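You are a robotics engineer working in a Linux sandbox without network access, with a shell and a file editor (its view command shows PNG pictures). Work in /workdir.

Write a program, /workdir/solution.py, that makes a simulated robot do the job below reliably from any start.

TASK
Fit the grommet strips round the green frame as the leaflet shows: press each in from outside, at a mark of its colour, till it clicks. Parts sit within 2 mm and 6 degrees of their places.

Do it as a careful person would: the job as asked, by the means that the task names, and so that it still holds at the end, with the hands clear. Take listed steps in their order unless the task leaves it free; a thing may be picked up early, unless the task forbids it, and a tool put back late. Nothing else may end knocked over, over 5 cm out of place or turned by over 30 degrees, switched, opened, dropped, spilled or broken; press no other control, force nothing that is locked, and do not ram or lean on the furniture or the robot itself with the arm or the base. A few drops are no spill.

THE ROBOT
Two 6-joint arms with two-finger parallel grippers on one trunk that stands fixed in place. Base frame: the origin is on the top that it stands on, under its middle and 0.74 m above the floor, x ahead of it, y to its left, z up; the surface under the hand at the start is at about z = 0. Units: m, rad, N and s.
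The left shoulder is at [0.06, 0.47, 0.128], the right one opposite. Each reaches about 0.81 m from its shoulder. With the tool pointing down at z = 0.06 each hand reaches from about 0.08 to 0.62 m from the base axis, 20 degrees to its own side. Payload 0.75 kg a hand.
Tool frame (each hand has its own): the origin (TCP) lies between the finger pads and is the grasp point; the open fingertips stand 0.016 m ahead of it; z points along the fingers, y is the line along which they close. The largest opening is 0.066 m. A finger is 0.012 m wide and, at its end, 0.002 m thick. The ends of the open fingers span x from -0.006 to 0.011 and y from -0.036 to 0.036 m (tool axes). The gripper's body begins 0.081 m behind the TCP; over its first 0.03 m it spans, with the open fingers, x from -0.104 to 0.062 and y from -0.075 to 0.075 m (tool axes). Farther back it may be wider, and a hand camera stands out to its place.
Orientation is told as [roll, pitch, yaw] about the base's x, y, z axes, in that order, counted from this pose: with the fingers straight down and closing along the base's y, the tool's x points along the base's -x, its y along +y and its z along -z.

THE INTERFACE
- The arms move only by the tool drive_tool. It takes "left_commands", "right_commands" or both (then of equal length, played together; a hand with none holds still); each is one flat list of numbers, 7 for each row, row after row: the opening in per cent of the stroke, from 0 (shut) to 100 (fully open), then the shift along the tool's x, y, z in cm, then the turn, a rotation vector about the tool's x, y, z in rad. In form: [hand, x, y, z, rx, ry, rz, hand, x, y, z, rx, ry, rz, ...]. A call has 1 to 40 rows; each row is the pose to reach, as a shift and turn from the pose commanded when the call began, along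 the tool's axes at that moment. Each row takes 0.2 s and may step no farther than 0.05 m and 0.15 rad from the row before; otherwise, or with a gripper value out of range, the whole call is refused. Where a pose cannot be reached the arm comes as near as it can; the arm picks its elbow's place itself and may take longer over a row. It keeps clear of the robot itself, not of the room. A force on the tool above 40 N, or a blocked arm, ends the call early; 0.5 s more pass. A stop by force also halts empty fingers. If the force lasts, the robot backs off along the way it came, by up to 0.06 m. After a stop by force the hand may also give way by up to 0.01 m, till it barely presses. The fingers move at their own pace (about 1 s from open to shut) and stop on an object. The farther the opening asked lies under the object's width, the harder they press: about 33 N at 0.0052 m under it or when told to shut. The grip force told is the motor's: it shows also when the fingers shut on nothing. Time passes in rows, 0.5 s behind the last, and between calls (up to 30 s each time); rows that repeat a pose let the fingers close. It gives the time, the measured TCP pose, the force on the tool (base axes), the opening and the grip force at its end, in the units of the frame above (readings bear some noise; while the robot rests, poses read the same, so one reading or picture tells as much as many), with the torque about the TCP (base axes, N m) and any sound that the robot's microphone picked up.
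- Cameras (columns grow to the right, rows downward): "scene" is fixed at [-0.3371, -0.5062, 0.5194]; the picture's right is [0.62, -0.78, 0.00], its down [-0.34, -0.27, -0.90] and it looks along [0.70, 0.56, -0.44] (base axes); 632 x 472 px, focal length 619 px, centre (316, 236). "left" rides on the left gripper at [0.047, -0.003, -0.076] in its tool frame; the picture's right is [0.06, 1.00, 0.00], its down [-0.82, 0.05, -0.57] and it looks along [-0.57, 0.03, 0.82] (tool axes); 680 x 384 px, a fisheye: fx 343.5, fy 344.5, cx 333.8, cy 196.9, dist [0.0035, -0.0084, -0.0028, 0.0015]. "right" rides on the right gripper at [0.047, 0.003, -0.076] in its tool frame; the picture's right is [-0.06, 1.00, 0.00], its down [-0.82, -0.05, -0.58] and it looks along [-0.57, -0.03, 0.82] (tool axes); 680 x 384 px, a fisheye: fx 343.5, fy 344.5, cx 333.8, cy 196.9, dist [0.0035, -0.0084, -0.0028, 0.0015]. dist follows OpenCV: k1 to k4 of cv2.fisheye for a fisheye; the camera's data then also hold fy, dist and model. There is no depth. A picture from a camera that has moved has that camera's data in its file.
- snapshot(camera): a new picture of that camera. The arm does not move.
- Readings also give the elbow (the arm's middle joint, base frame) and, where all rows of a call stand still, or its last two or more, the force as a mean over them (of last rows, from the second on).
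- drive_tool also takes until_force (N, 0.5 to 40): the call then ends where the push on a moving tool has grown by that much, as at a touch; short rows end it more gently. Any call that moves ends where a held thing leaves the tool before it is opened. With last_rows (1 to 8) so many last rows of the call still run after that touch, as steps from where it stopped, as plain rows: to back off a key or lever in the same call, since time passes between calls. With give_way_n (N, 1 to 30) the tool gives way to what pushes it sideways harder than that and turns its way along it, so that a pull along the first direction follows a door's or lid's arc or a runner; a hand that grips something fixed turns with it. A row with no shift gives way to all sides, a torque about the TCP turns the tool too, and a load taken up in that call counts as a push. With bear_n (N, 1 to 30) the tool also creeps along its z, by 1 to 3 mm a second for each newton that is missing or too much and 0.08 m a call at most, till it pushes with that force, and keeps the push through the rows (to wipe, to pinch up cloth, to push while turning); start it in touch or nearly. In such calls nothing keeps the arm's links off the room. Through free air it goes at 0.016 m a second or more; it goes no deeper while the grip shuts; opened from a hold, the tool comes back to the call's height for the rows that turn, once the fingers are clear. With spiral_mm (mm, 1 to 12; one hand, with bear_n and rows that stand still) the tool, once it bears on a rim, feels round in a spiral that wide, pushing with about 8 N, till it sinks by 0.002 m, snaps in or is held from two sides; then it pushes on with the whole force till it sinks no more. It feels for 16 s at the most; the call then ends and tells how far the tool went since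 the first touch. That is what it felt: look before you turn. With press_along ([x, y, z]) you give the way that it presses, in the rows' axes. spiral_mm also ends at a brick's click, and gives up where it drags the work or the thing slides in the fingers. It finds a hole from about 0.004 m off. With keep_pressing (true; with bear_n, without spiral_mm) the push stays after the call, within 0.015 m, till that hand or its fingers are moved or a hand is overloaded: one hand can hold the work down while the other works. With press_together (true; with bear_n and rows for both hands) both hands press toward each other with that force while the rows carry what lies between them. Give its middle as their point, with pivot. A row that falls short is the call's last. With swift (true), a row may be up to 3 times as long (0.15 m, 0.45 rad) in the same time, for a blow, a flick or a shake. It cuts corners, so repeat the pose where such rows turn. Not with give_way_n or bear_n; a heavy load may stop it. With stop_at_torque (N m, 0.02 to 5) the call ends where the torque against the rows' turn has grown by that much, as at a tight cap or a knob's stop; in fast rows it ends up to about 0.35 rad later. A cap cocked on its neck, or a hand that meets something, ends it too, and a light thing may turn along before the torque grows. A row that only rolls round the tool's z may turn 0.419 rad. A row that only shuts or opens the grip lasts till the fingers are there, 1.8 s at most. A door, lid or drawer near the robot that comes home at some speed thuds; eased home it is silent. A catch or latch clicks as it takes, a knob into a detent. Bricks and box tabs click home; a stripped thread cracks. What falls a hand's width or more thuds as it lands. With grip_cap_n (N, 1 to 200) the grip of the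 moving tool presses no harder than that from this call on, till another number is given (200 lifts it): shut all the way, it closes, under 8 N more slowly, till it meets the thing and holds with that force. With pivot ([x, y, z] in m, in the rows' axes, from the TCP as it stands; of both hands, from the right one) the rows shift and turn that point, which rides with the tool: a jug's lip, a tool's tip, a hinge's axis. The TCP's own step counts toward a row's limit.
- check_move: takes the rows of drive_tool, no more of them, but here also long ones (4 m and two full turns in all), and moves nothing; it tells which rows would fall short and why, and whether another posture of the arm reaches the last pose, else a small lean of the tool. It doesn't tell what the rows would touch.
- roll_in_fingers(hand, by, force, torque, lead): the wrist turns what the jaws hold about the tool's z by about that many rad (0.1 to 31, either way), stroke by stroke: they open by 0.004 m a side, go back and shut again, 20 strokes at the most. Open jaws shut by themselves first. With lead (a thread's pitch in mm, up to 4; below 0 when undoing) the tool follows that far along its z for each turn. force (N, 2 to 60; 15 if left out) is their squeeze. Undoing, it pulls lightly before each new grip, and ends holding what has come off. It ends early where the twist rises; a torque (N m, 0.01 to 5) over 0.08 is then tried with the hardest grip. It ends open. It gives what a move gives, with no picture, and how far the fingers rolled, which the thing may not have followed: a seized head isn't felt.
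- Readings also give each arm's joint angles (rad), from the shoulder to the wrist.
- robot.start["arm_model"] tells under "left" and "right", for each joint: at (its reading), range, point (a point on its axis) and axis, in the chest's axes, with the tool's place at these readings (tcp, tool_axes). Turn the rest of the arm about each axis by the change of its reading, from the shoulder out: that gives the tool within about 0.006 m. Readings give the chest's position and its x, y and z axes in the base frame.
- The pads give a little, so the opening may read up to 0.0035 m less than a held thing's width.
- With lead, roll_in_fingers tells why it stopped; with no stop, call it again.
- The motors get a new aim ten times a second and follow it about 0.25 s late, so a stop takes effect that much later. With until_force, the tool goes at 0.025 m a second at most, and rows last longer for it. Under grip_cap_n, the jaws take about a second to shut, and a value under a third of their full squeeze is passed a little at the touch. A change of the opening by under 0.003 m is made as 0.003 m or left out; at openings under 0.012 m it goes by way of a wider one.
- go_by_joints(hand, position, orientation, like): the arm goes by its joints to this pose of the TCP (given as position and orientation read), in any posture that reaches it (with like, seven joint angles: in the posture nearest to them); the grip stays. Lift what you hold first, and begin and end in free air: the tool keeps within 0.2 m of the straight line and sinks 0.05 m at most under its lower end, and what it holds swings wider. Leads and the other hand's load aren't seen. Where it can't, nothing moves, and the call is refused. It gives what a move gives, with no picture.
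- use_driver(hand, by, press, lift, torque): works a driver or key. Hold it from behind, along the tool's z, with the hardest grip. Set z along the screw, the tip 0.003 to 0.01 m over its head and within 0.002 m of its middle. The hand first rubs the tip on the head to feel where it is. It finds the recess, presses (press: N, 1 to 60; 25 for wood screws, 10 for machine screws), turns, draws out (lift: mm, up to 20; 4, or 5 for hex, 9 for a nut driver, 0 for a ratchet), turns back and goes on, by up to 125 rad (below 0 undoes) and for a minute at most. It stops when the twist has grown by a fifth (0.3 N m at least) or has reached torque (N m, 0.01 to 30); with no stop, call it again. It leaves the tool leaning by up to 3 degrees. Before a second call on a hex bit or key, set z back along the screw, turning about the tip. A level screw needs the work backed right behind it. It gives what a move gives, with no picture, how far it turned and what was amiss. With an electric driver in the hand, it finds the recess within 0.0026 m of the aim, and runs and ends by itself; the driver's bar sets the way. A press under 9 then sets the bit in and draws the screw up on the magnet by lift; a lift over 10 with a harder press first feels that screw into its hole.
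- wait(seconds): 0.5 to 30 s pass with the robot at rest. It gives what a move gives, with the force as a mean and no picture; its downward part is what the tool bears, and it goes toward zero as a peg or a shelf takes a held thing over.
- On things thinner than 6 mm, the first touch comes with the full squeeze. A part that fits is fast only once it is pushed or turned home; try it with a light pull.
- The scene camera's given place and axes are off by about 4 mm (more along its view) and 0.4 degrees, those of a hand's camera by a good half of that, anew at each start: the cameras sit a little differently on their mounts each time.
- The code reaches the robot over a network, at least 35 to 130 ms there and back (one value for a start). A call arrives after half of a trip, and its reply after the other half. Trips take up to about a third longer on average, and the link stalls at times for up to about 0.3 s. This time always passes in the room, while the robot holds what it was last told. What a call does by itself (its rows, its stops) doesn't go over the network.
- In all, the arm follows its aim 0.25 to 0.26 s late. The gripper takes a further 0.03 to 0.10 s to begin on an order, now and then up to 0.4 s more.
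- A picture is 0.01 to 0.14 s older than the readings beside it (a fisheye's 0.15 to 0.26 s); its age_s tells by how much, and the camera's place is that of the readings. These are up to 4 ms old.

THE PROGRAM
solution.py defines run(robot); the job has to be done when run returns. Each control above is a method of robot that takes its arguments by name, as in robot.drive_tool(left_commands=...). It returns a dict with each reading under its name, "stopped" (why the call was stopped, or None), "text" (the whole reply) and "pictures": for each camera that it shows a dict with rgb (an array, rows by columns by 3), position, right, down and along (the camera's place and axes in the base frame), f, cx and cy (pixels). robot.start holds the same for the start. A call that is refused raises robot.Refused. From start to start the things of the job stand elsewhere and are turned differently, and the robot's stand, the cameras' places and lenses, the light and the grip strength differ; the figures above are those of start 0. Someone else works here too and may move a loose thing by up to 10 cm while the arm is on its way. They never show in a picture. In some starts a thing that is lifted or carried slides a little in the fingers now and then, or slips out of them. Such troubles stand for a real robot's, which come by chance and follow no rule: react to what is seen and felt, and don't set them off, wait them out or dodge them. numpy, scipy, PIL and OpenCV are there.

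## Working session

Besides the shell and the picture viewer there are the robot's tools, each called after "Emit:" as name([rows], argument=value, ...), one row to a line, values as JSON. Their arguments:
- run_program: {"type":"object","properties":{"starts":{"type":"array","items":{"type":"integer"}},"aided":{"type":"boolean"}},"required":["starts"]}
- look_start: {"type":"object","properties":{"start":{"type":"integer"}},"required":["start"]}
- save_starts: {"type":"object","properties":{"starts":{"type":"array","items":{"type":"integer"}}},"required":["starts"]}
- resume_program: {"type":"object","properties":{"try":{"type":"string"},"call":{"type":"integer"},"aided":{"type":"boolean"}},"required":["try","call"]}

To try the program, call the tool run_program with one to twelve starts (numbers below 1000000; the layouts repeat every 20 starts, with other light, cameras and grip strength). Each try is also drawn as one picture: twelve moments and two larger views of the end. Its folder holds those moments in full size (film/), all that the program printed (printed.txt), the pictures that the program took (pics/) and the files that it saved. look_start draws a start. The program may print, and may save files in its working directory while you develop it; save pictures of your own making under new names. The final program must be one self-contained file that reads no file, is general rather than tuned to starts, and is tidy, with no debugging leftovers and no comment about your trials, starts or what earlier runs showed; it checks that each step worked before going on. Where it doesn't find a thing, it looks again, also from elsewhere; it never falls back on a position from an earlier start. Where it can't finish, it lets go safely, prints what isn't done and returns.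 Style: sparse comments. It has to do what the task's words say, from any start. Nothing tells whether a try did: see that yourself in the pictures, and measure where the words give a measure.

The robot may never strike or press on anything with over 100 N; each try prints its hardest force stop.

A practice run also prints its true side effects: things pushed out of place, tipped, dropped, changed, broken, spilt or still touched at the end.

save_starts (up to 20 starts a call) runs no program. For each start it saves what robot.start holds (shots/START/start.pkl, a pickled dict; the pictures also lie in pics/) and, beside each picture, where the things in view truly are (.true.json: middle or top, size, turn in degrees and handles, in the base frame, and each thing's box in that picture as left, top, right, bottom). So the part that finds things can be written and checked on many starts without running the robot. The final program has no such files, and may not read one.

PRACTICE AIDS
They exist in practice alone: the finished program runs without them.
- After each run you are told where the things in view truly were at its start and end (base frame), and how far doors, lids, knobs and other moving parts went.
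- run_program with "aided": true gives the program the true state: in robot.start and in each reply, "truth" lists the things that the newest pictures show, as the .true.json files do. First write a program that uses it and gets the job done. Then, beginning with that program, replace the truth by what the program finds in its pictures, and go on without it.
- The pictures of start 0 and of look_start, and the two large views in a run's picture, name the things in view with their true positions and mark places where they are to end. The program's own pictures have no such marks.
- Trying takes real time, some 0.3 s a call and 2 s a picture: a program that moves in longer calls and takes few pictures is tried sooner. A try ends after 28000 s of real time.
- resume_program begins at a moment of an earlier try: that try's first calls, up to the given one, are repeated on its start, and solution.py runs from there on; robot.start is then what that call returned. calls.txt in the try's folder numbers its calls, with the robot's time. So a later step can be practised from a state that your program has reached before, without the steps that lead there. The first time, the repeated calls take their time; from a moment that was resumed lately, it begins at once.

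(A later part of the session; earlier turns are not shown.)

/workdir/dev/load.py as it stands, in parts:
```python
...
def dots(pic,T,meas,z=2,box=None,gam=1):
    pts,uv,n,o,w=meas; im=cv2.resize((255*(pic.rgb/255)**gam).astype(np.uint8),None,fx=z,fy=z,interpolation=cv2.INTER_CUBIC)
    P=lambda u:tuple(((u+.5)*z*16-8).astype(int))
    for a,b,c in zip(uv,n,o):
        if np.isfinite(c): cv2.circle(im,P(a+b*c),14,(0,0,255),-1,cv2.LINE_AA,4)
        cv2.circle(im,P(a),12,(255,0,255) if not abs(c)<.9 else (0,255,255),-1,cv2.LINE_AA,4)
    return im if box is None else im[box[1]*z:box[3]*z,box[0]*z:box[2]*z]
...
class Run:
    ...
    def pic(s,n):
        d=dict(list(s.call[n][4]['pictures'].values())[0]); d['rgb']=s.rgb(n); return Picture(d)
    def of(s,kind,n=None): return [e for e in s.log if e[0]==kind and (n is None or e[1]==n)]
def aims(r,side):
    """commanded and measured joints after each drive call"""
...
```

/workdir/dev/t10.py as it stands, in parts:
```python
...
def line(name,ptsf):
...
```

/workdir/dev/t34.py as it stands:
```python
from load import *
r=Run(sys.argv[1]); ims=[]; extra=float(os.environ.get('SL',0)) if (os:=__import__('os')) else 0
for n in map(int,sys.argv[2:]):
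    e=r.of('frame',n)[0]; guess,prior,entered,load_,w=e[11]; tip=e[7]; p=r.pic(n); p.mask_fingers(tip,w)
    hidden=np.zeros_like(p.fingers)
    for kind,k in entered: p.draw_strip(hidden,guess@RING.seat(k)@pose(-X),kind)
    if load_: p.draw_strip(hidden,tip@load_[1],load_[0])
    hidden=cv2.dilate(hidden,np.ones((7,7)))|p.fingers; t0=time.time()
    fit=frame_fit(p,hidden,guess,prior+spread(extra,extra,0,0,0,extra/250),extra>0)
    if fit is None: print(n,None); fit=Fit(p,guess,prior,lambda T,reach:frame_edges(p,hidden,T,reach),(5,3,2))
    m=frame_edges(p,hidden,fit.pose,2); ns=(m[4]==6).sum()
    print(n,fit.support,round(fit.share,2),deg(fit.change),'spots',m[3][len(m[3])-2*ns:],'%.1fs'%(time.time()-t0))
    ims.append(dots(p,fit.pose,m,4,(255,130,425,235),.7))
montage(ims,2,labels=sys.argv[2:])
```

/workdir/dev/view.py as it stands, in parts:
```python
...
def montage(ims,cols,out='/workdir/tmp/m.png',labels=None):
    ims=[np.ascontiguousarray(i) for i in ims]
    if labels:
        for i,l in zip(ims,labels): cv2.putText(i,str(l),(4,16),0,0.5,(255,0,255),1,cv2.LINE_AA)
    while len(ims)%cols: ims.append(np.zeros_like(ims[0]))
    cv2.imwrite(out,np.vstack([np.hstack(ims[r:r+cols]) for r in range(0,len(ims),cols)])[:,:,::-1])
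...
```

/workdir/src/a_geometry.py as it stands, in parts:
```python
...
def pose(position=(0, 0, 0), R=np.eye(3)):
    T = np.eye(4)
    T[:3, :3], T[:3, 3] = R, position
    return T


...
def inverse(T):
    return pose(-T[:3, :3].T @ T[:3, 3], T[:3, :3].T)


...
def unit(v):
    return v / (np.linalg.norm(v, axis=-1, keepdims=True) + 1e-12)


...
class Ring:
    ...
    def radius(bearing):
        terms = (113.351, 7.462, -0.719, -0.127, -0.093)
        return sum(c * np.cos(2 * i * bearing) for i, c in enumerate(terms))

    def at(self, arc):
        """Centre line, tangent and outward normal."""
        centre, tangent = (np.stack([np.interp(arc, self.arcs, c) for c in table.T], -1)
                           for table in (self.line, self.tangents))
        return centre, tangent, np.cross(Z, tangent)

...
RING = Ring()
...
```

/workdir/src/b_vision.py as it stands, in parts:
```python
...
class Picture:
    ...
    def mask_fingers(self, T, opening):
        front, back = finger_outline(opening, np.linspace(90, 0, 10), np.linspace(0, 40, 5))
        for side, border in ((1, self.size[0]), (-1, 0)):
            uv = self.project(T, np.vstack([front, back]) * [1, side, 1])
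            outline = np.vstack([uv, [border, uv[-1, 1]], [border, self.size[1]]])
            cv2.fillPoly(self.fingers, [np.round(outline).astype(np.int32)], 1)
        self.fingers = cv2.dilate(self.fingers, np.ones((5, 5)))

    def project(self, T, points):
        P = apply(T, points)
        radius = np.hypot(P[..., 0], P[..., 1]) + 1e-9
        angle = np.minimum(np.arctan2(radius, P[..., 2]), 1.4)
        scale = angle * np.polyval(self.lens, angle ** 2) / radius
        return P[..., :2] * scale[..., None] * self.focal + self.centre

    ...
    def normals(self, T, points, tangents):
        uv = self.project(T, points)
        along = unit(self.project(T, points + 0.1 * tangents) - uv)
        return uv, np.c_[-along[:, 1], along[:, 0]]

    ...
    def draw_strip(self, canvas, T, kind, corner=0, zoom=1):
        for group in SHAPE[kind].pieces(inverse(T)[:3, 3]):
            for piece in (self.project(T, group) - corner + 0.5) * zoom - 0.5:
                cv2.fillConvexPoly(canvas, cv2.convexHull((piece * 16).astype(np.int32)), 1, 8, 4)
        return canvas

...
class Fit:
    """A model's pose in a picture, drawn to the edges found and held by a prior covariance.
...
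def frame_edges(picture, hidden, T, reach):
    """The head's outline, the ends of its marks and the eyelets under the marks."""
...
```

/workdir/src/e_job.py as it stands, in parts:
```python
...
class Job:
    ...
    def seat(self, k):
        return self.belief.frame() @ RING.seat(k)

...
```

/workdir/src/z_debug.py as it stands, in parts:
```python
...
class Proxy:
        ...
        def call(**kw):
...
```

View /workdir/tmp/m.png

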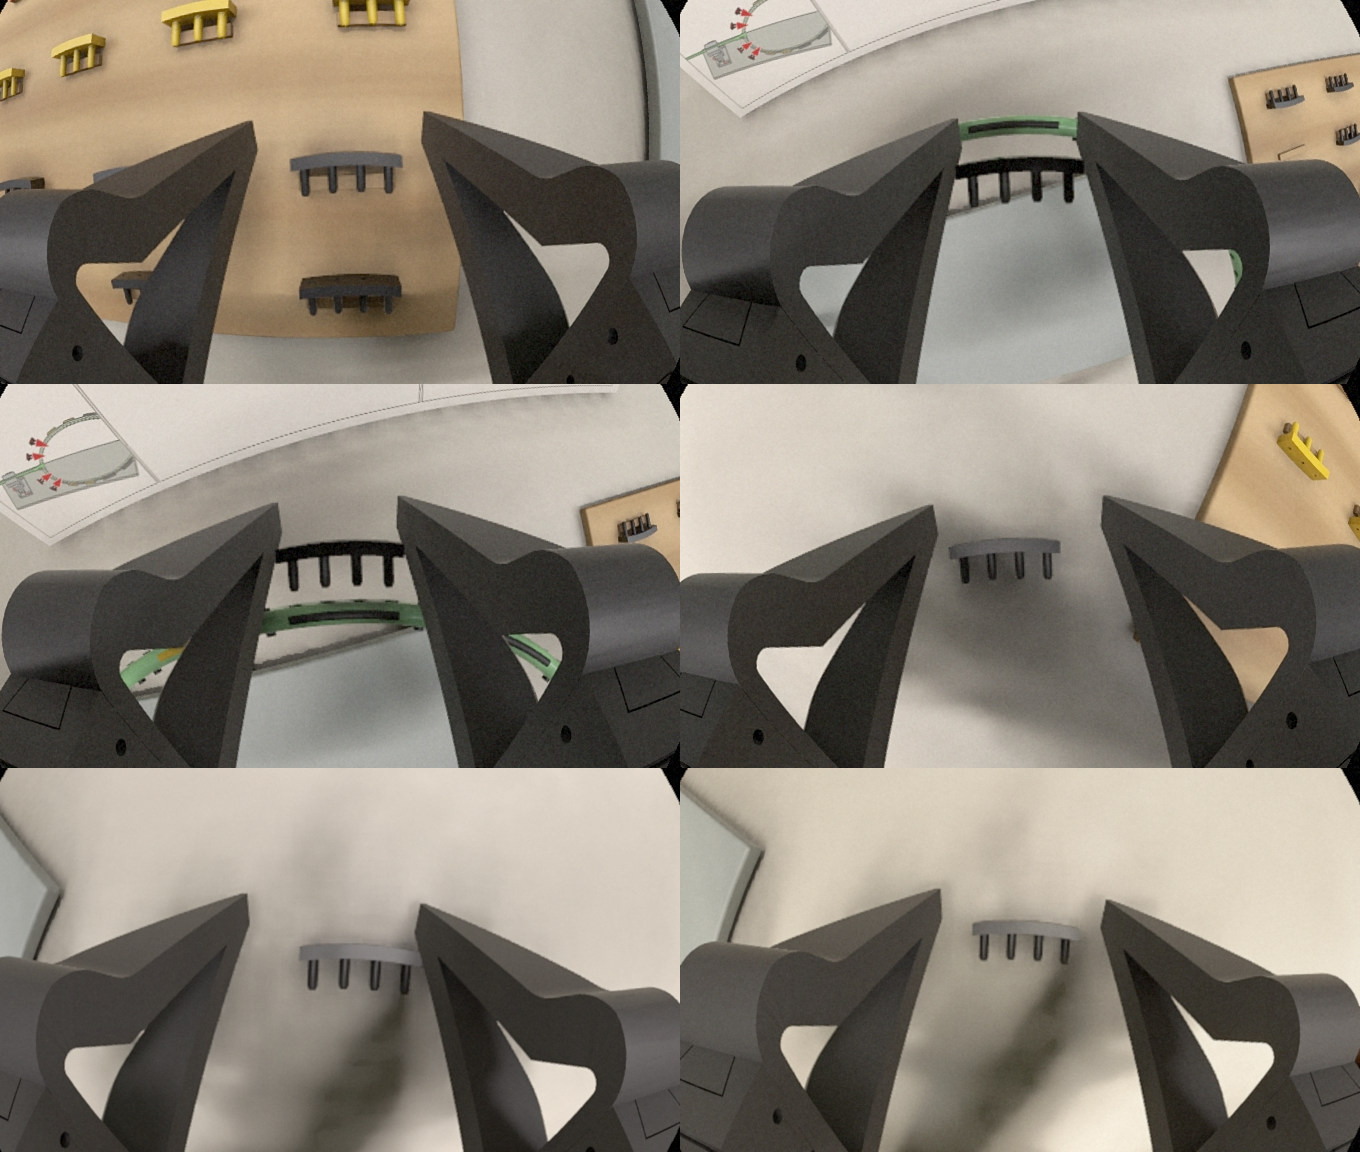

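```bash
cd /workdir; grep -E "^ *(35|39) " runs/034_start19/trace.txt | cut -c1-150; grep -B12 "frame is not seen" runs/034_start{19,7,4}/trace.txt | grep -E "frame|INSERT|PRESS" | cut -c1-150; sed -i 's/(255,130,425,235)/tuple(map(int,os.environ.get("BOX","255,130,425,235").split(",")))/' dev/t34.py; BOX=255,100,425,260 python3 dev/t34.py 034_start19 35 39
```

```text
  35   79.2    held [-11.93   0.14  -0.14] lean 0.49 lead -0.75 d [ 0.13  0.01 -0.29  0.07 -1.82  0.02] 363.00 1.00
  35   79.2    frame r True [-1.12  1.09 -0.1   0.1   0.08  0.14] 44.00 0.98 m2 1
  39   85.2    held [-11.92   0.18  -0.1 ] lean 0.48 lead -0.87 d [-0.01 -0.01 -0.1   0.05  0.25  0.11] 363.00 1.00
  39   85.2    frame r False [ 2.99 -1.71 -0.06 -0.01 -0.01  0.07] 9.00 0.20 m2 1
  39   85.2    TROUBLE look the frame is not seen where it was
  39   85.2  ways [('r', 0.43), ('r', 0.5), ('l', 0.22), ('r', 0.57)]
  39   85.2  CLEAR_HANDS
runs/034_start19/trace.txt-  32   70.9  INSERT right 23
runs/034_start19/trace.txt-  35   79.2    frame r True [-1.12  1.09 -0.1   0.1   0.08  0.14] 44.00 0.98 m2 1
runs/034_start19/trace.txt-  39   85.2    frame r False [ 2.99 -1.71 -0.06 -0.01 -0.01  0.07] 9.00 0.20 m2 1
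runs/034_start19/trace.txt:  39   85.2    TROUBLE look the frame is not seen where it was
runs/034_start19/trace.txt- 412 1352.5  INSERT right 29
runs/034_start19/trace.txt- 414 1357.8    frame r True [-1.95 -0.78  0.02 -0.09  0.29 -0.09] 46.00 1.00 m2 4
runs/034_start19/trace.txt- 418 1365.2    frame r False [-1.1   0.27  0.08  0.02  0.02 -0.3 ] 28.00 0.61 m2 0
runs/034_start19/trace.txt: 418 1365.2    TROUBLE look the frame is not seen where it was
runs/034_start7/trace.txt- 160  345.3    frame r True [ 0.44  0.19  0.04  0.06 -0.05 -0.04] 52.00 0.85 m2 0
runs/034_start7/trace.txt- 165  353.6   PRESS_HOME
runs/034_start7/trace.txt- 168  362.0     frame r False [-0.64  6.32  0.09  0.03 -0.02 -0.15] 11.00 0.13 m2 2
runs/034_start7/trace.txt: 168  362.0     TROUBLE look the frame is not seen where it was
runs/034_start7/trace.txt- 369 2573.2    frame l True [-1.22  0.47  0.08  0.02 -0.   -0.16] 37.00 0.80 m2 1
runs/034_start7/trace.txt- 374 2580.3    frame l False [-0.15 -0.86 -0.02  0.03 -0.01 -0.15] 33.00 0.66 m2 0
runs/034_start7/trace.txt: 374 2580.3    TROUBLE look the frame is not seen where it was
runs/034_start4/trace.txt- 662 1818.9  INSERT right 35
runs/034_start4/trace.txt- 665 1829.5    frame r True [ 4.5   0.55 -0.12  0.01 -0.19 -0.15] 27.00 0.66 m2 1
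runs/034_start4/trace.txt- 669 1836.8    frame r True [-1.63  3.18 -0.11 -0.03  0.02 -0.02] 90.00 0.76 m2 0
runs/034_start4/trace.txt- 671 1840.0    frame r False [ 0.77 -0.02 -0.21 -0.03 -0.03 -0.07] 80.00 0.69 m2 0
runs/034_start4/trace.txt: 671 1840.0    TROUBLE look the frame is not seen where it was
35 44.0 0.98 [-1.12  1.09 -0.1   0.1   0.08  0.14] spots [] 0.0s
39 None
39 30.0 0.65 [-0.79 -0.1   0.75  0.    0.06 -0.01] spots [] 0.0s
```

View /workdir/tmp/m.png

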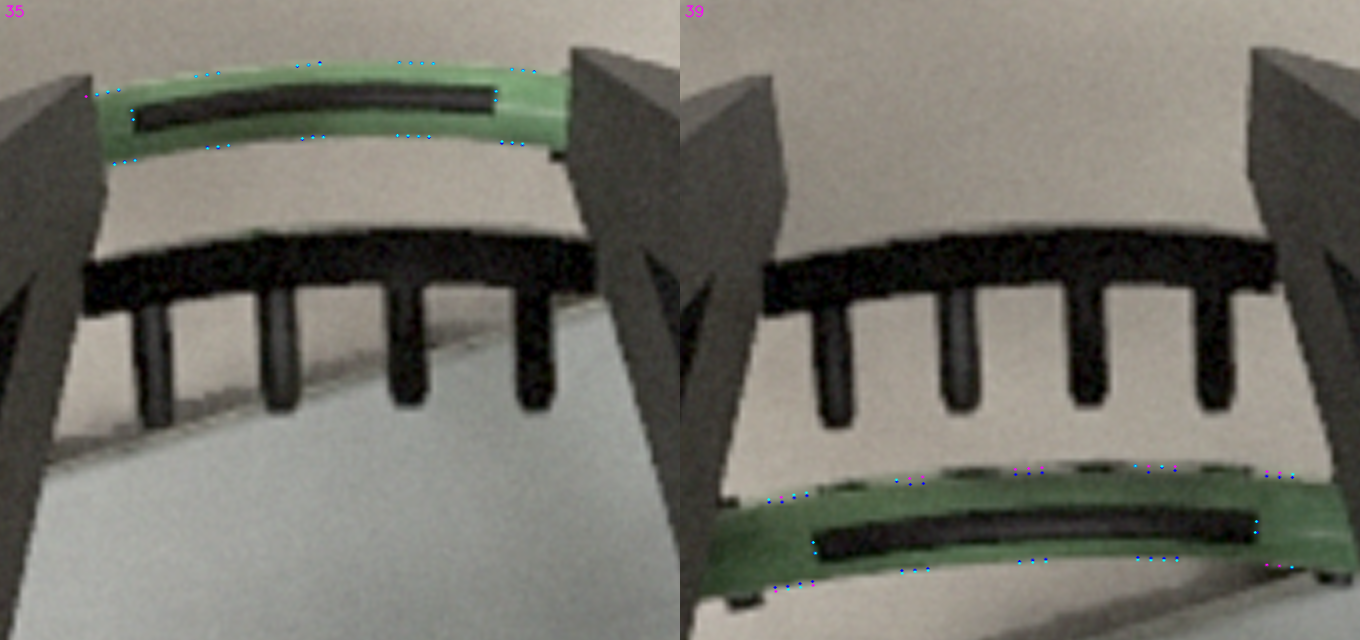

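```bash
cd /workdir; cat > dev/t56.py <<'E'
from load import *
rows=[]
for name in sys.argv[1:]:
  r=Run(name)
  for e in r.of('frame'):
    n=e[1]; guess,prior,entered,load_,w=e[11]
    if prior is None or not e[3]: continue
    tip=e[7]; p=r.pic(n); p.mask_fingers(tip,w); hidden=np.zeros_like(p.fingers)
    for kind,k in entered: p.draw_strip(hidden,guess@RING.seat(k)@pose(-X),kind)
    if load_: p.draw_strip(hidden,tip@load_[1],load_[0])
    hidden=cv2.dilate(hidden,np.ones((7,7)))|p.fingers
    T=Fit(p,guess,prior,lambda T,reach:frame_edges(p,hidden,T,reach),(5,3,2)).pose
    pts,uv,nn,o,wt=frame_edges(p,hidden,T,3); eye=inverse(T)[:3,3]
    sel=np.arange(len(o))<np.argmax(np.r_[wt,3]>1)
    d=np.linalg.norm(pts-eye,axis=1); sel&=d<140
    if sel.sum()<10: continue
    rad=np.hypot(*pts.T[:2])-RING.radius(np.arctan2(pts[:,0],pts[:,1]))
    P=pts[sel].mean(0); out=unit(P*[1,1,0]); v=unit(eye-P); ang=np.degrees(np.arctan2(v@out,v[2]))
    a,b=o[sel&(rad>0)],o[sel&(rad<0)]
    if np.isfinite(a).sum()>3 and np.isfinite(b).sum()>3: rows.append((name[4:],e[2][0],ang,d[sel].mean(),np.nanmedian(a)+np.nanmedian(b),np.isnan(o[sel]).mean(),e[10]))
import collections
g=collections.defaultdict(list)
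for r in rows: g[r[0],r[1],int(r[2]//15*15)].append(r[3:])
for k in sorted(g): v=np.array(g[k]); print(k,len(v),'dist %.0f width px %.2f +- %.2f nan %.2f share %.2f min %.2f'%(v[:,0].mean(),v[:,1].mean(),v[:,1].std(),v[:,2].mean(),v[:,3].mean(),v[:,3].min()))
E
cd dev; python3 t56.py 034_start19 034_start7 034_start6 034_start4 033_start1
```

```text
('start1', 'l', -15) 3 dist 117 width px -0.58 +- 0.41 nan 0.01 share 0.81 min 0.72
('start1', 'l', 0) 6 dist 113 width px -1.50 +- 0.49 nan 0.01 share 0.48 min 0.03
('start1', 'l', 15) 2 dist 115 width px -0.07 +- 0.12 nan 0.15 share 0.90 min 0.86
('start1', 'l', 30) 21 dist 117 width px 0.24 +- 0.28 nan 0.03 share 0.99 min 0.86
('start1', 'l', 45) 3 dist 117 width px 0.56 +- 0.17 nan 0.00 share 1.00 min 1.00
('start1', 'r', -15) 1 dist 116 width px -0.44 +- 0.00 nan 0.00 share 0.82 min 0.82
('start1', 'r', 0) 3 dist 116 width px -0.47 +- 0.26 nan 0.00 share 0.63 min 0.26
('start1', 'r', 30) 19 dist 116 width px 0.48 +- 0.17 nan 0.01 share 0.93 min 0.58
('start19', 'l', -15) 3 dist 112 width px -0.60 +- 0.18 nan 0.01 share 0.83 min 0.80
('start19', 'l', 0) 4 dist 112 width px -0.85 +- 0.33 nan 0.00 share 0.67 min 0.03
('start19', 'l', 15) 1 dist 132 width px 0.26 +- 0.00 nan 0.12 share 0.90 min 0.90
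('start19', 'l', 30) 13 dist 118 width px 0.44 +- 0.34 nan 0.00 share 0.98 min 0.91
('start19', 'r', -15) 3 dist 128 width px 0.16 +- 0.20 nan 0.01 share 0.95 min 0.86
('start19', 'r', 0) 5 dist 115 width px -0.19 +- 0.17 nan 0.00 share 0.81 min 0.75
('start19', 'r', 15) 1 dist 137 width px -0.47 +- 0.00 nan 0.38 share 0.87 min 0.87
('start19', 'r', 30) 10 dist 115 width px 0.57 +- 0.31 nan 0.01 share 0.94 min 0.83
('start4', 'l', -15) 2 dist 118 width px -0.63 +- 0.36 nan 0.00 share 0.86 min 0.85
('start4', 'l', 0) 6 dist 113 width px -1.08 +- 0.27 nan 0.00 share 0.82 min 0.74
('start4', 'l', 15) 11 dist 111 width px 0.10 +- 0.21 nan 0.00 share 0.99 min 0.90
('start4', 'l', 30) 16 dist 117 width px 0.66 +- 0.28 nan 0.02 share 0.98 min 0.86
('start4', 'l', 45) 1 dist 118 width px 0.96 +- 0.00 nan 0.00 share 0.88 min 0.88
('start4', 'r', 0) 5 dist 114 width px -1.00 +- 0.60 nan 0.00 share 0.67 min 0.07
('start4', 'r', 15) 1 dist 112 width px -2.35 +- 0.00 nan 0.00 share 0.75 min 0.75
('start4', 'r', 30) 12 dist 122 width px 0.62 +- 0.28 nan 0.00 share 0.93 min 0.85
('start6', 'l', -15) 2 dist 111 width px -0.17 +- 0.08 nan 0.04 share 0.66 min 0.49
('start6', 'l', 0) 6 dist 111 width px -1.09 +- 0.26 nan 0.00 share 0.67 min 0.10
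('start6', 'l', 15) 2 dist 109 width px 0.21 +- 0.02 nan 0.00 share 1.00 min 1.00
('start6', 'l', 30) 4 dist 112 width px 0.36 +- 0.05 nan 0.00 share 1.00 min 1.00
('start6', 'l', 45) 4 dist 114 width px 0.49 +- 0.27 nan 0.00 share 0.98 min 0.93
('start6', 'r', 0) 6 dist 114 width px -0.36 +- 0.22 nan 0.00 share 0.66 min 0.03
('start6', 'r', 30) 16 dist 118 width px 0.56 +- 0.18 nan 0.00 share 0.92 min 0.34
('start7', 'l', -15) 1 dist 118 width px -0.78 +- 0.00 nan 0.03 share 0.82 min 0.82
('start7', 'l', 0) 5 dist 118 width px -1.34 +- 0.84 nan 0.02 share 0.69 min 0.08
('start7', 'l', 15) 2 dist 138 width px 0.48 +- 0.30 nan 0.00 share 0.89 min 0.87
('start7', 'l', 30) 12 dist 118 width px 0.62 +- 0.22 nan 0.01 share 0.98 min 0.90
('start7', 'l', 45) 5 dist 118 width px 0.78 +- 0.38 nan 0.00 share 0.89 min 0.87
('start7', 'r', 0) 6 dist 117 width px -0.52 +- 0.34 nan 0.00 share 0.82 min 0.72
('start7', 'r', 15) 3 dist 118 width px 0.23 +- 0.44 nan 0.06 share 0.95 min 0.94
('start7', 'r', 30) 6 dist 116 width px 0.46 +- 0.60 nan 0.10 share 0.90 min 0.83
```

```bash
cd /workdir; cat > dev/t57.py <<'E'
from load import *
rows=[]
for name in sys.argv[1:]:
  r=Run(name)
  for e in r.of('frame'):
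    n=e[1]; guess,prior,entered,load_,w=e[11]
    if not e[3]: continue
    tip=e[7]; p=r.pic(n); p.mask_fingers(tip,w); hidden=np.zeros_like(p.fingers)
    for kind,k in entered: p.draw_strip(hidden,guess@RING.seat(k)@pose(-X),kind)
    if load_: p.draw_strip(hidden,tip@load_[1],load_[0])
    hidden=cv2.dilate(hidden,np.ones((7,7)))|p.fingers
    T=e[4] if prior is None else Fit(p,guess,prior,lambda T,reach:frame_edges(p,hidden,T,reach),(5,3,2)).pose
    pts,uv,nn,o,wt=frame_edges(p,hidden,T,3); eye=inverse(T)[:3,3]
    sel=(np.arange(len(o))<np.argmax(np.r_[wt,3]>1))&np.isfinite(o)
    pts,o=pts[sel],o[sel]
    if len(o)<10: continue
    i=np.linalg.norm(pts[:,None,:2]-RING.line[None,:,:2],axis=2).argmin(1); arc=RING.arcs[i]; c,t,out=RING.at(arc)
    v=eye-c; ang=np.arctan2((v*out).sum(1),v[:,2]); nrm=out*np.cos(ang)[:,None]-np.outer(np.sin(ang),Z)
    side=((pts-c)*nrm).sum(1)>0; d=np.linalg.norm(v,axis=1)
    for b in np.unique(arc//15):
        m=arc//15==b
        if (m&side).sum()>1 and (m&~side).sum()>1:
            j=np.flatnonzero(m)[0]; uv1,n1=p.normals(T,c[j:j+1],t[j:j+1]); sc=abs(((p.project(T,c[j:j+1]+nrm[j])-uv1)*n1).sum())
            rows.append((np.degrees(ang[m].mean()),sc,np.median(o[m&side])+np.median(o[m&~side])))
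np.save('/workdir/tmp/widths.npy',rows)
E
cd dev; python3 t57.py 034_start19 034_start7 034_start6 034_start4 033_start1 033_start6; python3 - <<'E'
import numpy as np
R=np.load('/workdir/tmp/widths.npy'); print(len(R))
for a in range(-70,70,7):
    s='%4d'%a
    for lo,hi in ((1,1.6),(1.6,2.3),(2.3,2.9),(2.9,5)):
        m=(R[:,0]>=a)&(R[:,0]<a+7)&(R[:,1]>lo)&(R[:,1]<=hi)
        s+='  %5.2f px (%4d)'%(np.median(R[m,2]),m.sum()) if m.sum()>4 else ' '*17
    print(s)
E
```

```text
1940
 -70   0.20 px ( 279)                                                   
 -63   0.12 px (  91)                                                   
 -56   0.10 px (  72)                                                   
 -49   0.05 px (  28)                                                   
 -42   0.22 px (  38)  -0.53 px (   6)                                  
 -35  -0.03 px (  28)   0.05 px (  20)                                  
 -28  -0.04 px (  28)                   -0.30 px (   7)                 
 -21   0.26 px (  38)                   -0.15 px (  41)                 
 -14   0.46 px (  11)                   -0.09 px (  57)  -0.60 px (   5)
  -7   1.65 px (  74)                    0.29 px (  11)  -0.33 px (   5)
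   0   0.10 px (  15)                                    -1.18 px (  30)
   7  -0.28 px (  18)                                    -1.98 px (  63)
  14   0.97 px (  76)  -0.47 px (  51)                   -2.94 px (  11)
  21                   -0.19 px ( 102)   0.19 px (  12)   0.16 px (  34)
  28                    0.04 px (  74)   0.21 px (  17)                 
  35                    0.17 px (  97)   0.40 px (  17)   0.55 px (  59)
  42                                     0.61 px (  30)   0.53 px ( 194)
  49                                                                    
  56                                                                    
  63                                                                    
```

```bash
cd /workdir; cat > dev/t58.py <<'E'
from load import *
ims=[]
for a in sys.argv[1:]:
    name,n=a.split(':'); n=int(n); r=Run(name); e=r.of('frame',n)[0]; guess,prior,entered,load_,w=e[11]; tip=e[7]; p=r.pic(n); p.mask_fingers(tip,w); hidden=np.zeros_like(p.fingers)
    for kind,k in entered: p.draw_strip(hidden,guess@RING.seat(k)@pose(-X),kind)
    if load_: p.draw_strip(hidden,tip@load_[1],load_[0])
    hidden=cv2.dilate(hidden,np.ones((7,7)))|p.fingers
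    f=Fit(p,guess,prior,lambda T,reach:frame_edges(p,hidden,T,reach),(5,3,2)); T=f.pose; m=frame_edges(p,hidden,T,3)
    eye=inverse(T)[:3,3]; j=np.linalg.norm(m[0]-eye,axis=1).argmin(); u=np.median(m[1][np.linalg.norm(m[0]-eye,axis=1)<140],0).astype(int)
    P=m[0][j]; print(a,f.share,'angle',np.degrees(np.arctan2((eye-P)@unit(P*[1,1,0]),(eye-P)[2])))
    ims.append(dots(p,T,m,8,(u[0]-85,u[1]-22,u[0]+85,u[1]+22),.6))
montage(ims,1)
E
cd dev; python3 t58.py 034_start19:39 034_start19:418 034_start7:374 034_start4:671
```

```text
034_start19:39 0.6521739130434783 angle 10.554693107996275
034_start19:418 0.6086956521739131 angle 9.557336957036656
034_start7:374 0.6666666666666666 angle 76.31654138545707
034_start4:671 0.6695652173913044 angle 69.7575708454558
```

View /workdir/tmp/m.png

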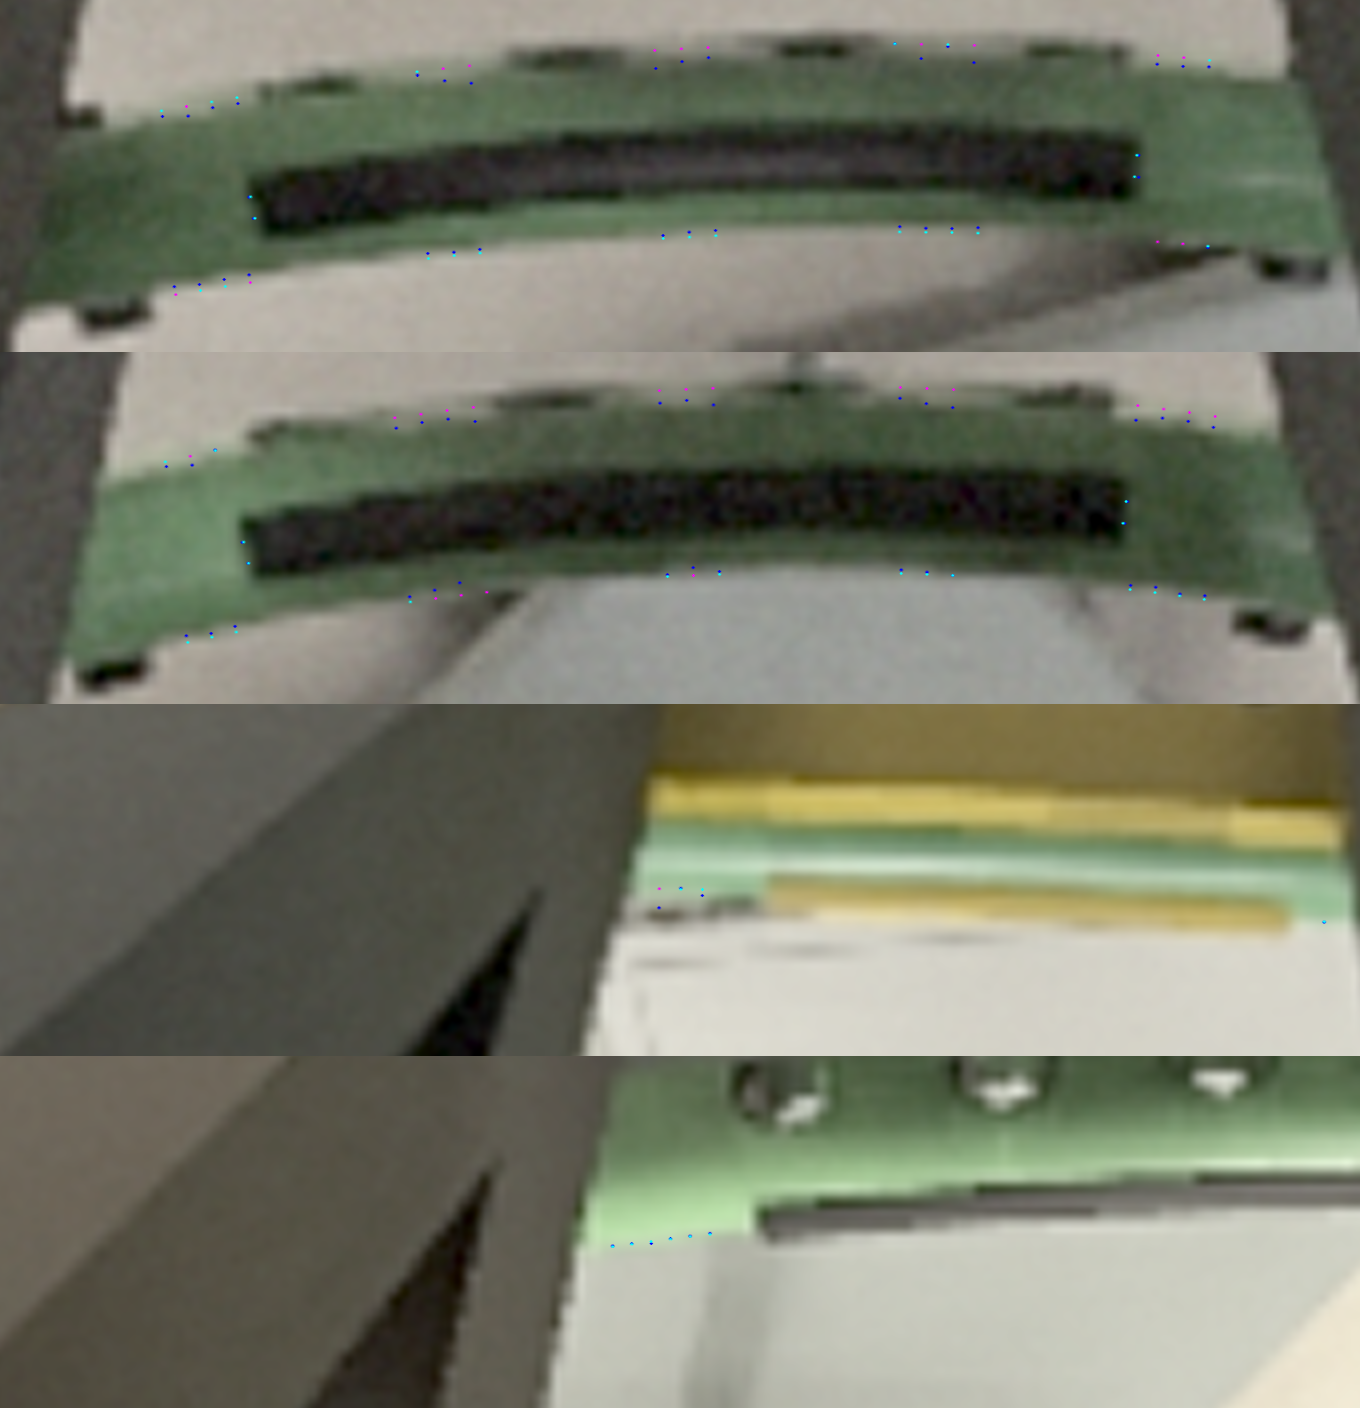

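```bash
cd /workdir; awk '/===== black 35/,/===== black -35/' runs/034_start4/trace.txt | grep -Ev ' come |PICK|grip . [1-9]|ways|press ' | sed 's/  */ /g; s/\[ /[/g' | cut -c1-150 | head -52
```

```text
 614 1725.9 ===== black 35 frame [343.27 45.11 -0.55]
 614 1725.9 plan_grip b[371 -191 12] -0/-1:0.91 ('right', -0.15)
 617 1732.4 spot [-0.67 -0.56 1.64 0.11 0.68 -0.03] 0.84
 619 1736.9 advance [-0.73 0.21 -0.98] F [1.5 -0.1 2.8]
 620 1738.8 grip r 0.00 -> 35.00
 622 1740.4 held [-7.72 0.05 -3.18] lean -0.16 lead -2.83 d [1.04 -0.1 0.01 0.18 0.25 -0.29] 237.00 0.95
 622 1740.4 PUT_DOWN
 622 1740.4 relay [182. -70.] 0.00
 624 1745.9 held [-7.65 0.05 -3.24] lean -0.14 lead -2.60 d [-0.12 0. 0.18 0.19 -0.91 0.09] 249.00 1.00
 626 1749.9 advance [0.78 -0.2 2.65] F [0.6 2.3 9. ]
 628 1753.8 plan_grip b[182 -70 5] 0/-0:2.00 ('right', -0.15)
 631 1759.5 spot [0.63 -0.59 0.75 0.14 0.1 -0.31] 0.39
 633 1764.3 advance [-2.14 -0.54 -0.69] F [-0.9 -1.1 2.7]
 634 1766.0 grip r 0.00 -> 35.00
 636 1767.4 held [-7.8 0.11 -3.45] lean -0.15 lead -2.76 d [0.63 -0.11 -0.16 -0.03 -0.29 0.03] 249.00 1.00
 636 1767.4 PUT_DOWN
 636 1767.4 relay [182. -70.] 0.00
 638 1771.2 held [-7.82 0.11 -3.44] lean -0.15 lead -2.78 d [0.02 0.01 -0.02 0.03 0.05 -0. ] 249.00 1.00
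 640 1775.4 advance [-0.09 0.51 2.45] F [0.4 2.2 9. ]
 642 1779.4 plan_grip b[182 -70 5] 0/-0:2.00 ('right', -0.15)
 645 1785.1 spot [-0.06 0.26 0.85 -0.01 0.26 0.05] 0.34
 647 1789.8 advance [-0.76 0.18 1.3 ] F [0. 0.8 3.2]
 648 1790.8 advance [-1.89 -0.37 -2.3 ] F [-1.9 -4.9 2.5]
 649 1792.7 grip r 0.00 -> 34.50
 650 1794.2 !! stopped in row 3 (right hand): the held thing left the tool; the commanded pose is now the measured one
 650 1794.2 TROUBLE pick stopped in row 3 (right hand): the held thing left the tool; the commanded pose is now the measured one
 650 1794.2 CLEAR_HANDS
 652 1797.8 grip r 0.00 -> 0.00
 652 1797.8 SEARCH_ROUND
 654 1801.8 frame r True [0.7 -0.68 0.31 0.02 -0.03 0.02] 65.00 0.81 m2 0
 654 1801.8 strips 2 b[417 -191 13] -0/-0:0.93 b[204 -57 6] -45/-0:0.92
 654 1801.8 plan_grip b[204 -57 6] -45/-0:1.42 ('right', -0.64)
 657 1811.1 spot [-1.11 0.64 -0.96 0.27 0.77 0.06] 1.00
 659 1815.6 advance [-0.2 -0.59 -0.23] F [0.8 0.9 3.3]
 660 1817.6 grip r 0.00 -> 35.00
 662 1818.9 held [-3.41 0.14 -1.38] lean -0.64 lead -1.93 d [0.71 -0.14 0.49 0.01 0.1 -0.11] 183.00 1.00
 662 1818.9 INSERT right 35
 665 1829.5 held [-3.04 0.1 -1.42] lean -0.64 lead -1.57 d [-0.36 0.04 0.04 0.16 -0.04 0.2 ] 183.00 0.98
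 665 1829.5 frame r True [4.5 0.55 -0.12 0.01 -0.19 -0.15] 27.00 0.66 m2 1
 669 1836.8 held [-2.62 0.09 -1.67] lean -0.64 lead -1.21 d [-0.43 0. 0.26 -0.09 -0.14 -0.19] 159.00 0.87
 669 1836.8 frame r True [-1.63 3.18 -0.11 -0.03 0.02 -0.02] 90.00 0.76 m2 0
 669 1836.8 REL tips [-17.48 -0.05 -0.28] [-0.11 -0.15 0.16] TRUE [-14.5 -1.3 -1. ] yaw 0 tilt 90
 671 1840.0 held [-2.92 0.09 -1.46] lean -0.61 lead -1.27 d [0.26 -0. -0.13 -0.2 -1.75 -0.11] 111.00 0.60
 671 1840.0 frame r False [0.77 -0.02 -0.21 -0.03 -0.03 -0.07] 80.00 0.69 m2 0
 671 1840.0 TROUBLE look the frame is not seen where it was
 671 1840.0 CLEAR_HANDS
 674 1845.6 grip r 0.00 -> 35.00
 674 1845.6 PUT_DOWN
 674 1845.6 relay [182. -70.] 0.00
 677 1855.6 held [-2.99 0.1 -1.27] lean -0.64 lead -1.48 d [0.12 0.01 -0.29 0.29 1.92 0.29] 186.00 1.00
 677 1855.6 frame r True [-0.57 -2.51 -0.75 -0.1 0.07 -0.24] 86.00 0.83 m2 1
 679 1859.3 advance [-0.93 0.38 2.78] F [-0.1 -0.1 5. ]
```

```bash
cd /workdir; awk '/===== yellow 17.5/,/===== red 8/' runs/034_start7/trace.txt | grep -Ev ' come |PICK|grip . [1-9]|press |frame . True' | sed 's/  */ /g; s/\[ /[/g' | cut -c1-150 | awk '{k=$3 $4 $5; if (k ~ /ways|CLEAR|PUT_DOWN|TROUBLEplan_relay|gripl0/ && seen[k]++>2) next; print}' | head -70
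```

```text
 211 470.5 ===== yellow 17.50 frame [256.95 65.99 -6.51]
 211 470.5 ways [('l', -0.15), ('l', -0.25), ('l', -0.05), ('l', 0.05)]
 211 470.5 plan_grip y[267 -129 13] 0/0:0.94 ('right', -0.15)
 214 478.6 spot [1.85 2.06 1. -0.21 0.2 -0.17] 0.36
 216 483.2 advance [0.42 -0.4 -0.23] F [1.4 1.1 3.7]
 217 485.1 grip r 0.00 -> 25.40
 219 486.6 held [-6.18 0.12 -3.3 ] lean -0.14 lead -0.45 d [0.18 -0.11 0. 0.4 -1.03 0.29] 246.00 0.91
 219 486.6 PUT_DOWN
 219 486.6 relay [110. -106.] -120.00
 222 498.1 held [-6.79 0.04 -0.86] lean -0.15 lead -1.69 d [0.62 0.04 -2.54 -0.12 0.8 -0.35] 270.00 1.00
 224 502.2 advance [-0.52 0.08 1.99] F [0.9 4.6 10.8]
 226 505.4 plan_grip y[110 -106 5] -120/-0:2.00 ('left', -0.15)
 231 524.9 spot [0.41 3.03 1.65 0.07 0.42 -0.14] 0.44
 233 530.6 advance [-0.94 -0.17 -0.38] F [-0.3 0.3 2.4]
 234 532.4 grip l 0.00 -> 25.40
 236 533.8 held [-5.38 -0.16 -4.38] lean -0.12 lead 0.71 d [-1.43 0.13 -0.19 0.27 -1.05 -0.12] 270.00 0.99
 236 533.8 PUT_DOWN
 236 533.8 relay [110. 110.] -30.00
 238 541.0 held [-5.54 -0.06 -2.34] lean -0.13 lead 0.03 d [0.18 -0.08 -2.07 -0.46 0.32 0.03] 267.00 1.00
 240 545.4 advance [-0.06 -1.88 2.95] F [-0.2 0.6 10.6]
 242 548.6 plan_grip y[110 110 5] -30/-0:2.00 ('left', -0.15)
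 245 553.9 spot [1.79 -1.96 0.74 -0.17 0.22 -0.13] 0.40
 247 558.1 advance [-0.21 -0.72 -0.19] F [0.2 -0.8 2.8]
 248 559.9 grip l 0.00 -> 25.40
 250 561.2 held [-6.19 -0.01 -2.66] lean -0.14 lead -0.66 d [-0.86 0.03 0.08 -0. -0.51 0.22] 267.00 1.00
 250 561.2 INSERT left 17.50
 253 571.0 held [-6.24 -0.05 -1.28] lean -0.15 lead -1.05 d [0.05 0.04 -1.43 -0.35 0.44 -0.14] 267.00 1.00
 257 577.8 held [-6.3 -0.06 -1.21] lean -0.17 lead -1.24 d [0.08 0.01 -0.16 -0.05 0.86 -0.02] 261.00 0.98
 257 577.8 REL tips [-12.58 -0.94 -0.67] [-0.29 0.77 0.03] TRUE [-12.6 -0.3 -1. ] yaw 0 tilt 90
 259 580.8 held [-6.07 -0.06 -1.52] lean -0.13 lead -0.67 d [-0.3 0.01 0.53 0.12 -2.1 0.08] 273.00 0.97
 259 580.8 REL tips [-12.26 -0.43 1.05] [0.17 -2.26 -0.06] TRUE [-12.6 -0.3 0. ] yaw 0 tilt 91
 260 582.1 advance [-4.6 -0.55 1.42] F [12.7 -14.3 -1.2]
 261 583.7 PUSH gap 10.60 lead -0.67 lean -0.13
 264 589.3 held [-6.14 -0.04 -1.35] lean -0.21 lead -1.40 d [0.16 0.01 -0.7 0.09 4.81 0.31] 267.00 1.00
 264 589.3 REL tips [-12.95 -0.65 -0.35] [-0.03 4.66 0.34] TRUE [-13.5 -1.3 -1. ] yaw 0 tilt 86
 265 590.7 advance [-1.72 -0.27 6.88] F [-7.5 9.2 -7.1]
 271 599.9 PUSH gap 4.97 lead -1.40 lean -0.21
 274 605.7 held [-2.55 -0.04 -2.2 ] lean -0.88 lead -2.23 d [-2.77 0.01 -1.2 0.12 38.37 0.08] 162.00 0.76
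 274 605.7 REL tips [-17.65 -0.26 -6.71] [-0.19 38.22 0.09] TRUE [-16.6 -0.4 -3. ] yaw 0 tilt 52
 274 605.7 ways [('l', -0.15), ('l', -0.25), ('l', -0.05), ('l', 0.05)]
 274 605.7 CLEAR_HANDS
 276 609.3 grip l 0.00 -> 25.40
 276 609.3 PUT_DOWN
 276 609.3 TROUBLE plan_relay there is no free spot to put the strip down
 276 609.3 ways [('l', -0.15), ('l', -0.25), ('l', -0.05), ('l', 0.05)]
 276 609.3 CLEAR_HANDS
 278 636.3 TROUBLE plan_relay there is no free spot to put the strip down
 278 636.3 CLEAR_HANDS
 280 660.6 TROUBLE plan_relay there is no free spot to put the strip down
 310 1236.3 FAILED 17.50
 310 1236.3 ===== yellow 12.50 frame [256.59 66.43 -6.47]
 334 1888.1 FAILED 12.50
 334 1888.1 ===== yellow -17.50 frame [256.59 66.43 -6.47]
 358 2529.4 FAILED -17.50
 358 2529.4 ===== yellow -12.50 frame [256.59 66.43 -6.47]
 358 2529.4 INSERT left -12.50
 361 2561.9 held [-2.93 -0.11 -1.4 ] lean -0.86 lead -2.03 d [0.35 0.06 -0.75 0.21 -1.05 0.03] 156.00 0.79
 365 2568.3 held [-2.97 -0.06 -1.53] lean -0.81 lead -1.82 d [-0.05 -0.06 0.31 0.05 -3.39 -0.1 ] 156.00 0.79
 365 2568.3 REL tips [-14.01 3.52 1.08] [-0.19 -3.5 0.39] TRUE [-9.8 1.3 0. ] yaw 1 tilt 91
 367 2570.4 held [-2.95 -0.05 -1.54] lean -0.80 lead -1.79 d [-0.02 -0. 0.02 -0.04 -0.23 0.01] 156.00 0.79
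 367 2570.4 REL tips [-14.1 -1.6 0.78] [-0.25 -0.25 -0.27] TRUE [-8.6 -2.6 0. ] yaw -0 tilt 87
 369 2573.2 held [-2.95 -0.06 -1.54] lean -0.80 lead -1.80 d [-0. 0.01 -0.01 -0.02 0.14 0. ] 159.00 0.80
 369 2573.2 REL tips [-12.06 -0.81 0.59] [-0.2 0.3 0.18] TRUE [-7.7 -2.1 0. ] yaw -0 tilt 87
 370 2574.7 advance [-6.67 -0.07 -1.78] F [-8.2 18.9 5. ]
 371 2576.1 PUSH gap 12.67 lead -1.80 lean -0.80
 374 2580.3 held [-3.05 -0.04 -1.59] lean -0.79 lead -1.83 d [0.08 -0.02 0.1 -0.07 -0.92 0. ] 156.00 0.79
 374 2580.3 frame l False [-0.15 -0.86 -0.02 0.03 -0.01 -0.15] 33.00 0.66 m2 0
 374 2580.3 TROUBLE look the frame is not seen where it was
 379 2635.8 FIND_FRAME
 380 2667.1 !! heard: thud
```

```bash
cd /workdir; sed -n '/^ 25[0-9] /p;/^ 26[0-9] /p;/^ 27[0-4] /p' runs/034_start7/trace.txt | grep -Ev "frame|held" | sed 's/  */ /g; s/\[ /[/g' | cut -c1-190; cd dev; python3 - <<'E'
from load import *
r=Run('034_start7'); ch,A=aims(r,'left')
np.set_printoptions(precision=3)
for n in range(254,273):
    if n in A: print(n,A[n][0],np.round((A[n][1]-A[n][0])*1000),np.array(r.call[n][4]['left_joint angles'])[[0,1,3,4,5,6]]-A[n][1])
E
```

```text
 250 561.2 INSERT left 17.50
 255 575.0 come [1.25 0.71 -1.76] trim [-2 -1 -4 -3 4 -1]
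 256 577.8 come [0.05 -0.24 -0.21] trim [-2 -2 -3 -2 2 -1]
 257 577.8 REL tips [-12.58 -0.94 -0.67] [-0.29 0.77 0.03] TRUE [-12.6 -0.3 -1. ] yaw 0 tilt 90
 258 580.8 come [-0.42 -0.56 -0.49] trim [-1 -1 -6 -3 4 0]
 259 580.8 REL tips [-12.26 -0.43 1.05] [0.17 -2.26 -0.06] TRUE [-12.6 -0.3 0. ] yaw 0 tilt 91
 260 582.1 advance [-4.6 -0.55 1.42] F [12.7 -14.3 -1.2]
 261 583.7 press 0 0 x -10.74 [-0.88 3.11] F [-5.3 6.6 -7.3]
 261 583.7 PUSH gap 10.60 lead -0.67 lean -0.13
 262 586.5 come [-0.61 -0.73 -0.06] trim [-1 0 -7 -2 6 1]
 263 589.3 come [-0.84 -0.38 0.97] trim [0 -1 -5 -1 4 1]
 264 589.3 REL tips [-12.95 -0.65 -0.35] [-0.03 4.66 0.34] TRUE [-13.5 -1.3 -1. ] yaw 0 tilt 86
 265 590.7 advance [-1.72 -0.27 6.88] F [-7.5 9.2 -7.1]
 266 592.5 press 5 0 x -6.57 [-0.3 7.89] F [-0.5 8.3 -4.5]
 267 593.9 press 2 0 x -5.00 [0.13 6.56] F [14.8 -12.4 4.6]
 268 595.5 press 5 0 x -5.05 [0.05 6.65] F [8. -2. -1.8]
 269 596.7 press 5 -0.50 x -4.94 [0.05 6.75] F [7.6 -1.1 -2.3]
 270 597.9 press 5 0.50 x -4.94 [0.05 6.75] F [8. -2.2 -2.6]
 271 599.9 press 0 0 x -4.90 [0.11 6.75] F [-8.1 10.5 -6. ]
 271 599.9 PUSH gap 4.97 lead -1.40 lean -0.21
 272 602.9 come [-0.71 -0.81 -0.41] trim [1 1 -8 -1 6 1]
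 273 605.7 come [-0.99 0.17 -0.11] trim [1 -1 -5 -2 5 0]
 274 605.7 REL tips [-17.65 -0.26 -6.71] [-0.19 38.22 0.09] TRUE [-16.6 -0.4 -3. ] yaw 0 tilt 52
 274 605.7 TROUBLE come the left arm cannot reach its goal
 274 605.7 ways [('l', -0.15), ('l', -0.25), ('l', -0.05), ('l', 0.05)]
 274 605.7 CLEAR_HANDS
254 [ 0.866  0.744  0.903  0.042  1.612 -2.333] [  3. -12.  -3.   1.   3.   3.] [-0.001  0.001 -0.001  0.001  0.001  0.001]
255 [ 0.885  0.687  0.952  0.043  1.59  -2.317] [-2. 16. -1.  1. -2. -3.] [-0.002  0.    -0.002  0.     0.001  0.   ]
256 [ 0.89   0.67   0.976  0.041  1.58  -2.312] [-2. 17. -2.  0.  0. -2.] [-0.001  0.001 -0.002  0.001  0.001 -0.001]
258 [ 0.886  0.679  0.96   0.055  1.598 -2.317] [-4. 14.  4.  1. -6. -6.] [-0.001  0.002 -0.002 -0.     0.001 -0.   ]
260 [ 0.907  0.635  1.036  0.026  1.54  -2.299] [-12.  15.  -3.   3. -10.  -7.] [-0.001  0.001 -0.002  0.001  0.001 -0.   ]
261 [ 0.901  0.648  1.012  0.026  1.551 -2.304] [ -6.   2.  14.   4. -12.  -2.] [-0.     0.     0.001 -0.001 -0.001  0.001]
262 [ 0.893  0.665  0.982  0.025  1.565 -2.31 ] [-4. 13.  5. -2. -7. -5.] [ 0.    -0.001  0.002  0.    -0.001  0.002]
263 [ 0.898  0.657  0.997  0.027  1.558 -2.306] [-5. 16. -4. -1.  1. -6.] [-0.001 -0.001  0.002  0.    -0.001 -0.   ]
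265 [ 0.884  0.693  0.942  0.084  1.638 -2.32 ] [ -3.  -5.  11.  -9. -15.   2.] [-0.     0.001 -0.002  0.002  0.002  0.001]
266 [ 0.909  0.696  0.94   0.095  1.648 -2.321] [-27.  -2.  -1. -17.  -7.   1.] [-0.001  0.     0.001 -0.    -0.     0.002]
267 [ 0.902  0.675  0.975  0.089  1.626 -2.315] [-20.  10. -15.  -7.  -3.  -6.] [ 0.    -0.001  0.002  0.    -0.002  0.001]
268 [ 0.917  0.677  0.974  0.096  1.631 -2.315] [-34.   3.  -7. -15. -16.  -1.] [-0.     0.001  0.001  0.001 -0.001  0.   ]
269 [ 0.917  0.677  0.976  0.096  1.63  -2.316] [-34.   3.  -8. -15. -15.  -1.] [-0.    -0.001  0.001 -0.001 -0.001  0.   ]
270 [ 0.917  0.677  0.973  0.096  1.633 -2.315] [-34.   3.  -5. -15. -18.  -1.] [-0.    -0.001  0.001 -0.001 -0.001  0.   ]
271 [ 0.886  0.689  0.948  0.084  1.635 -2.32 ] [ -3.  -4.  11.  -3. -11.   1.] [-0.     0.001  0.001  0.     0.001  0.   ]
272 [ 0.871  0.727  0.88   0.083  1.668 -2.329] [ -6.  11.   9.  -1. -10.  -5.] [-0.001 -0.    -0.001 -0.     0.001 -0.001]
```

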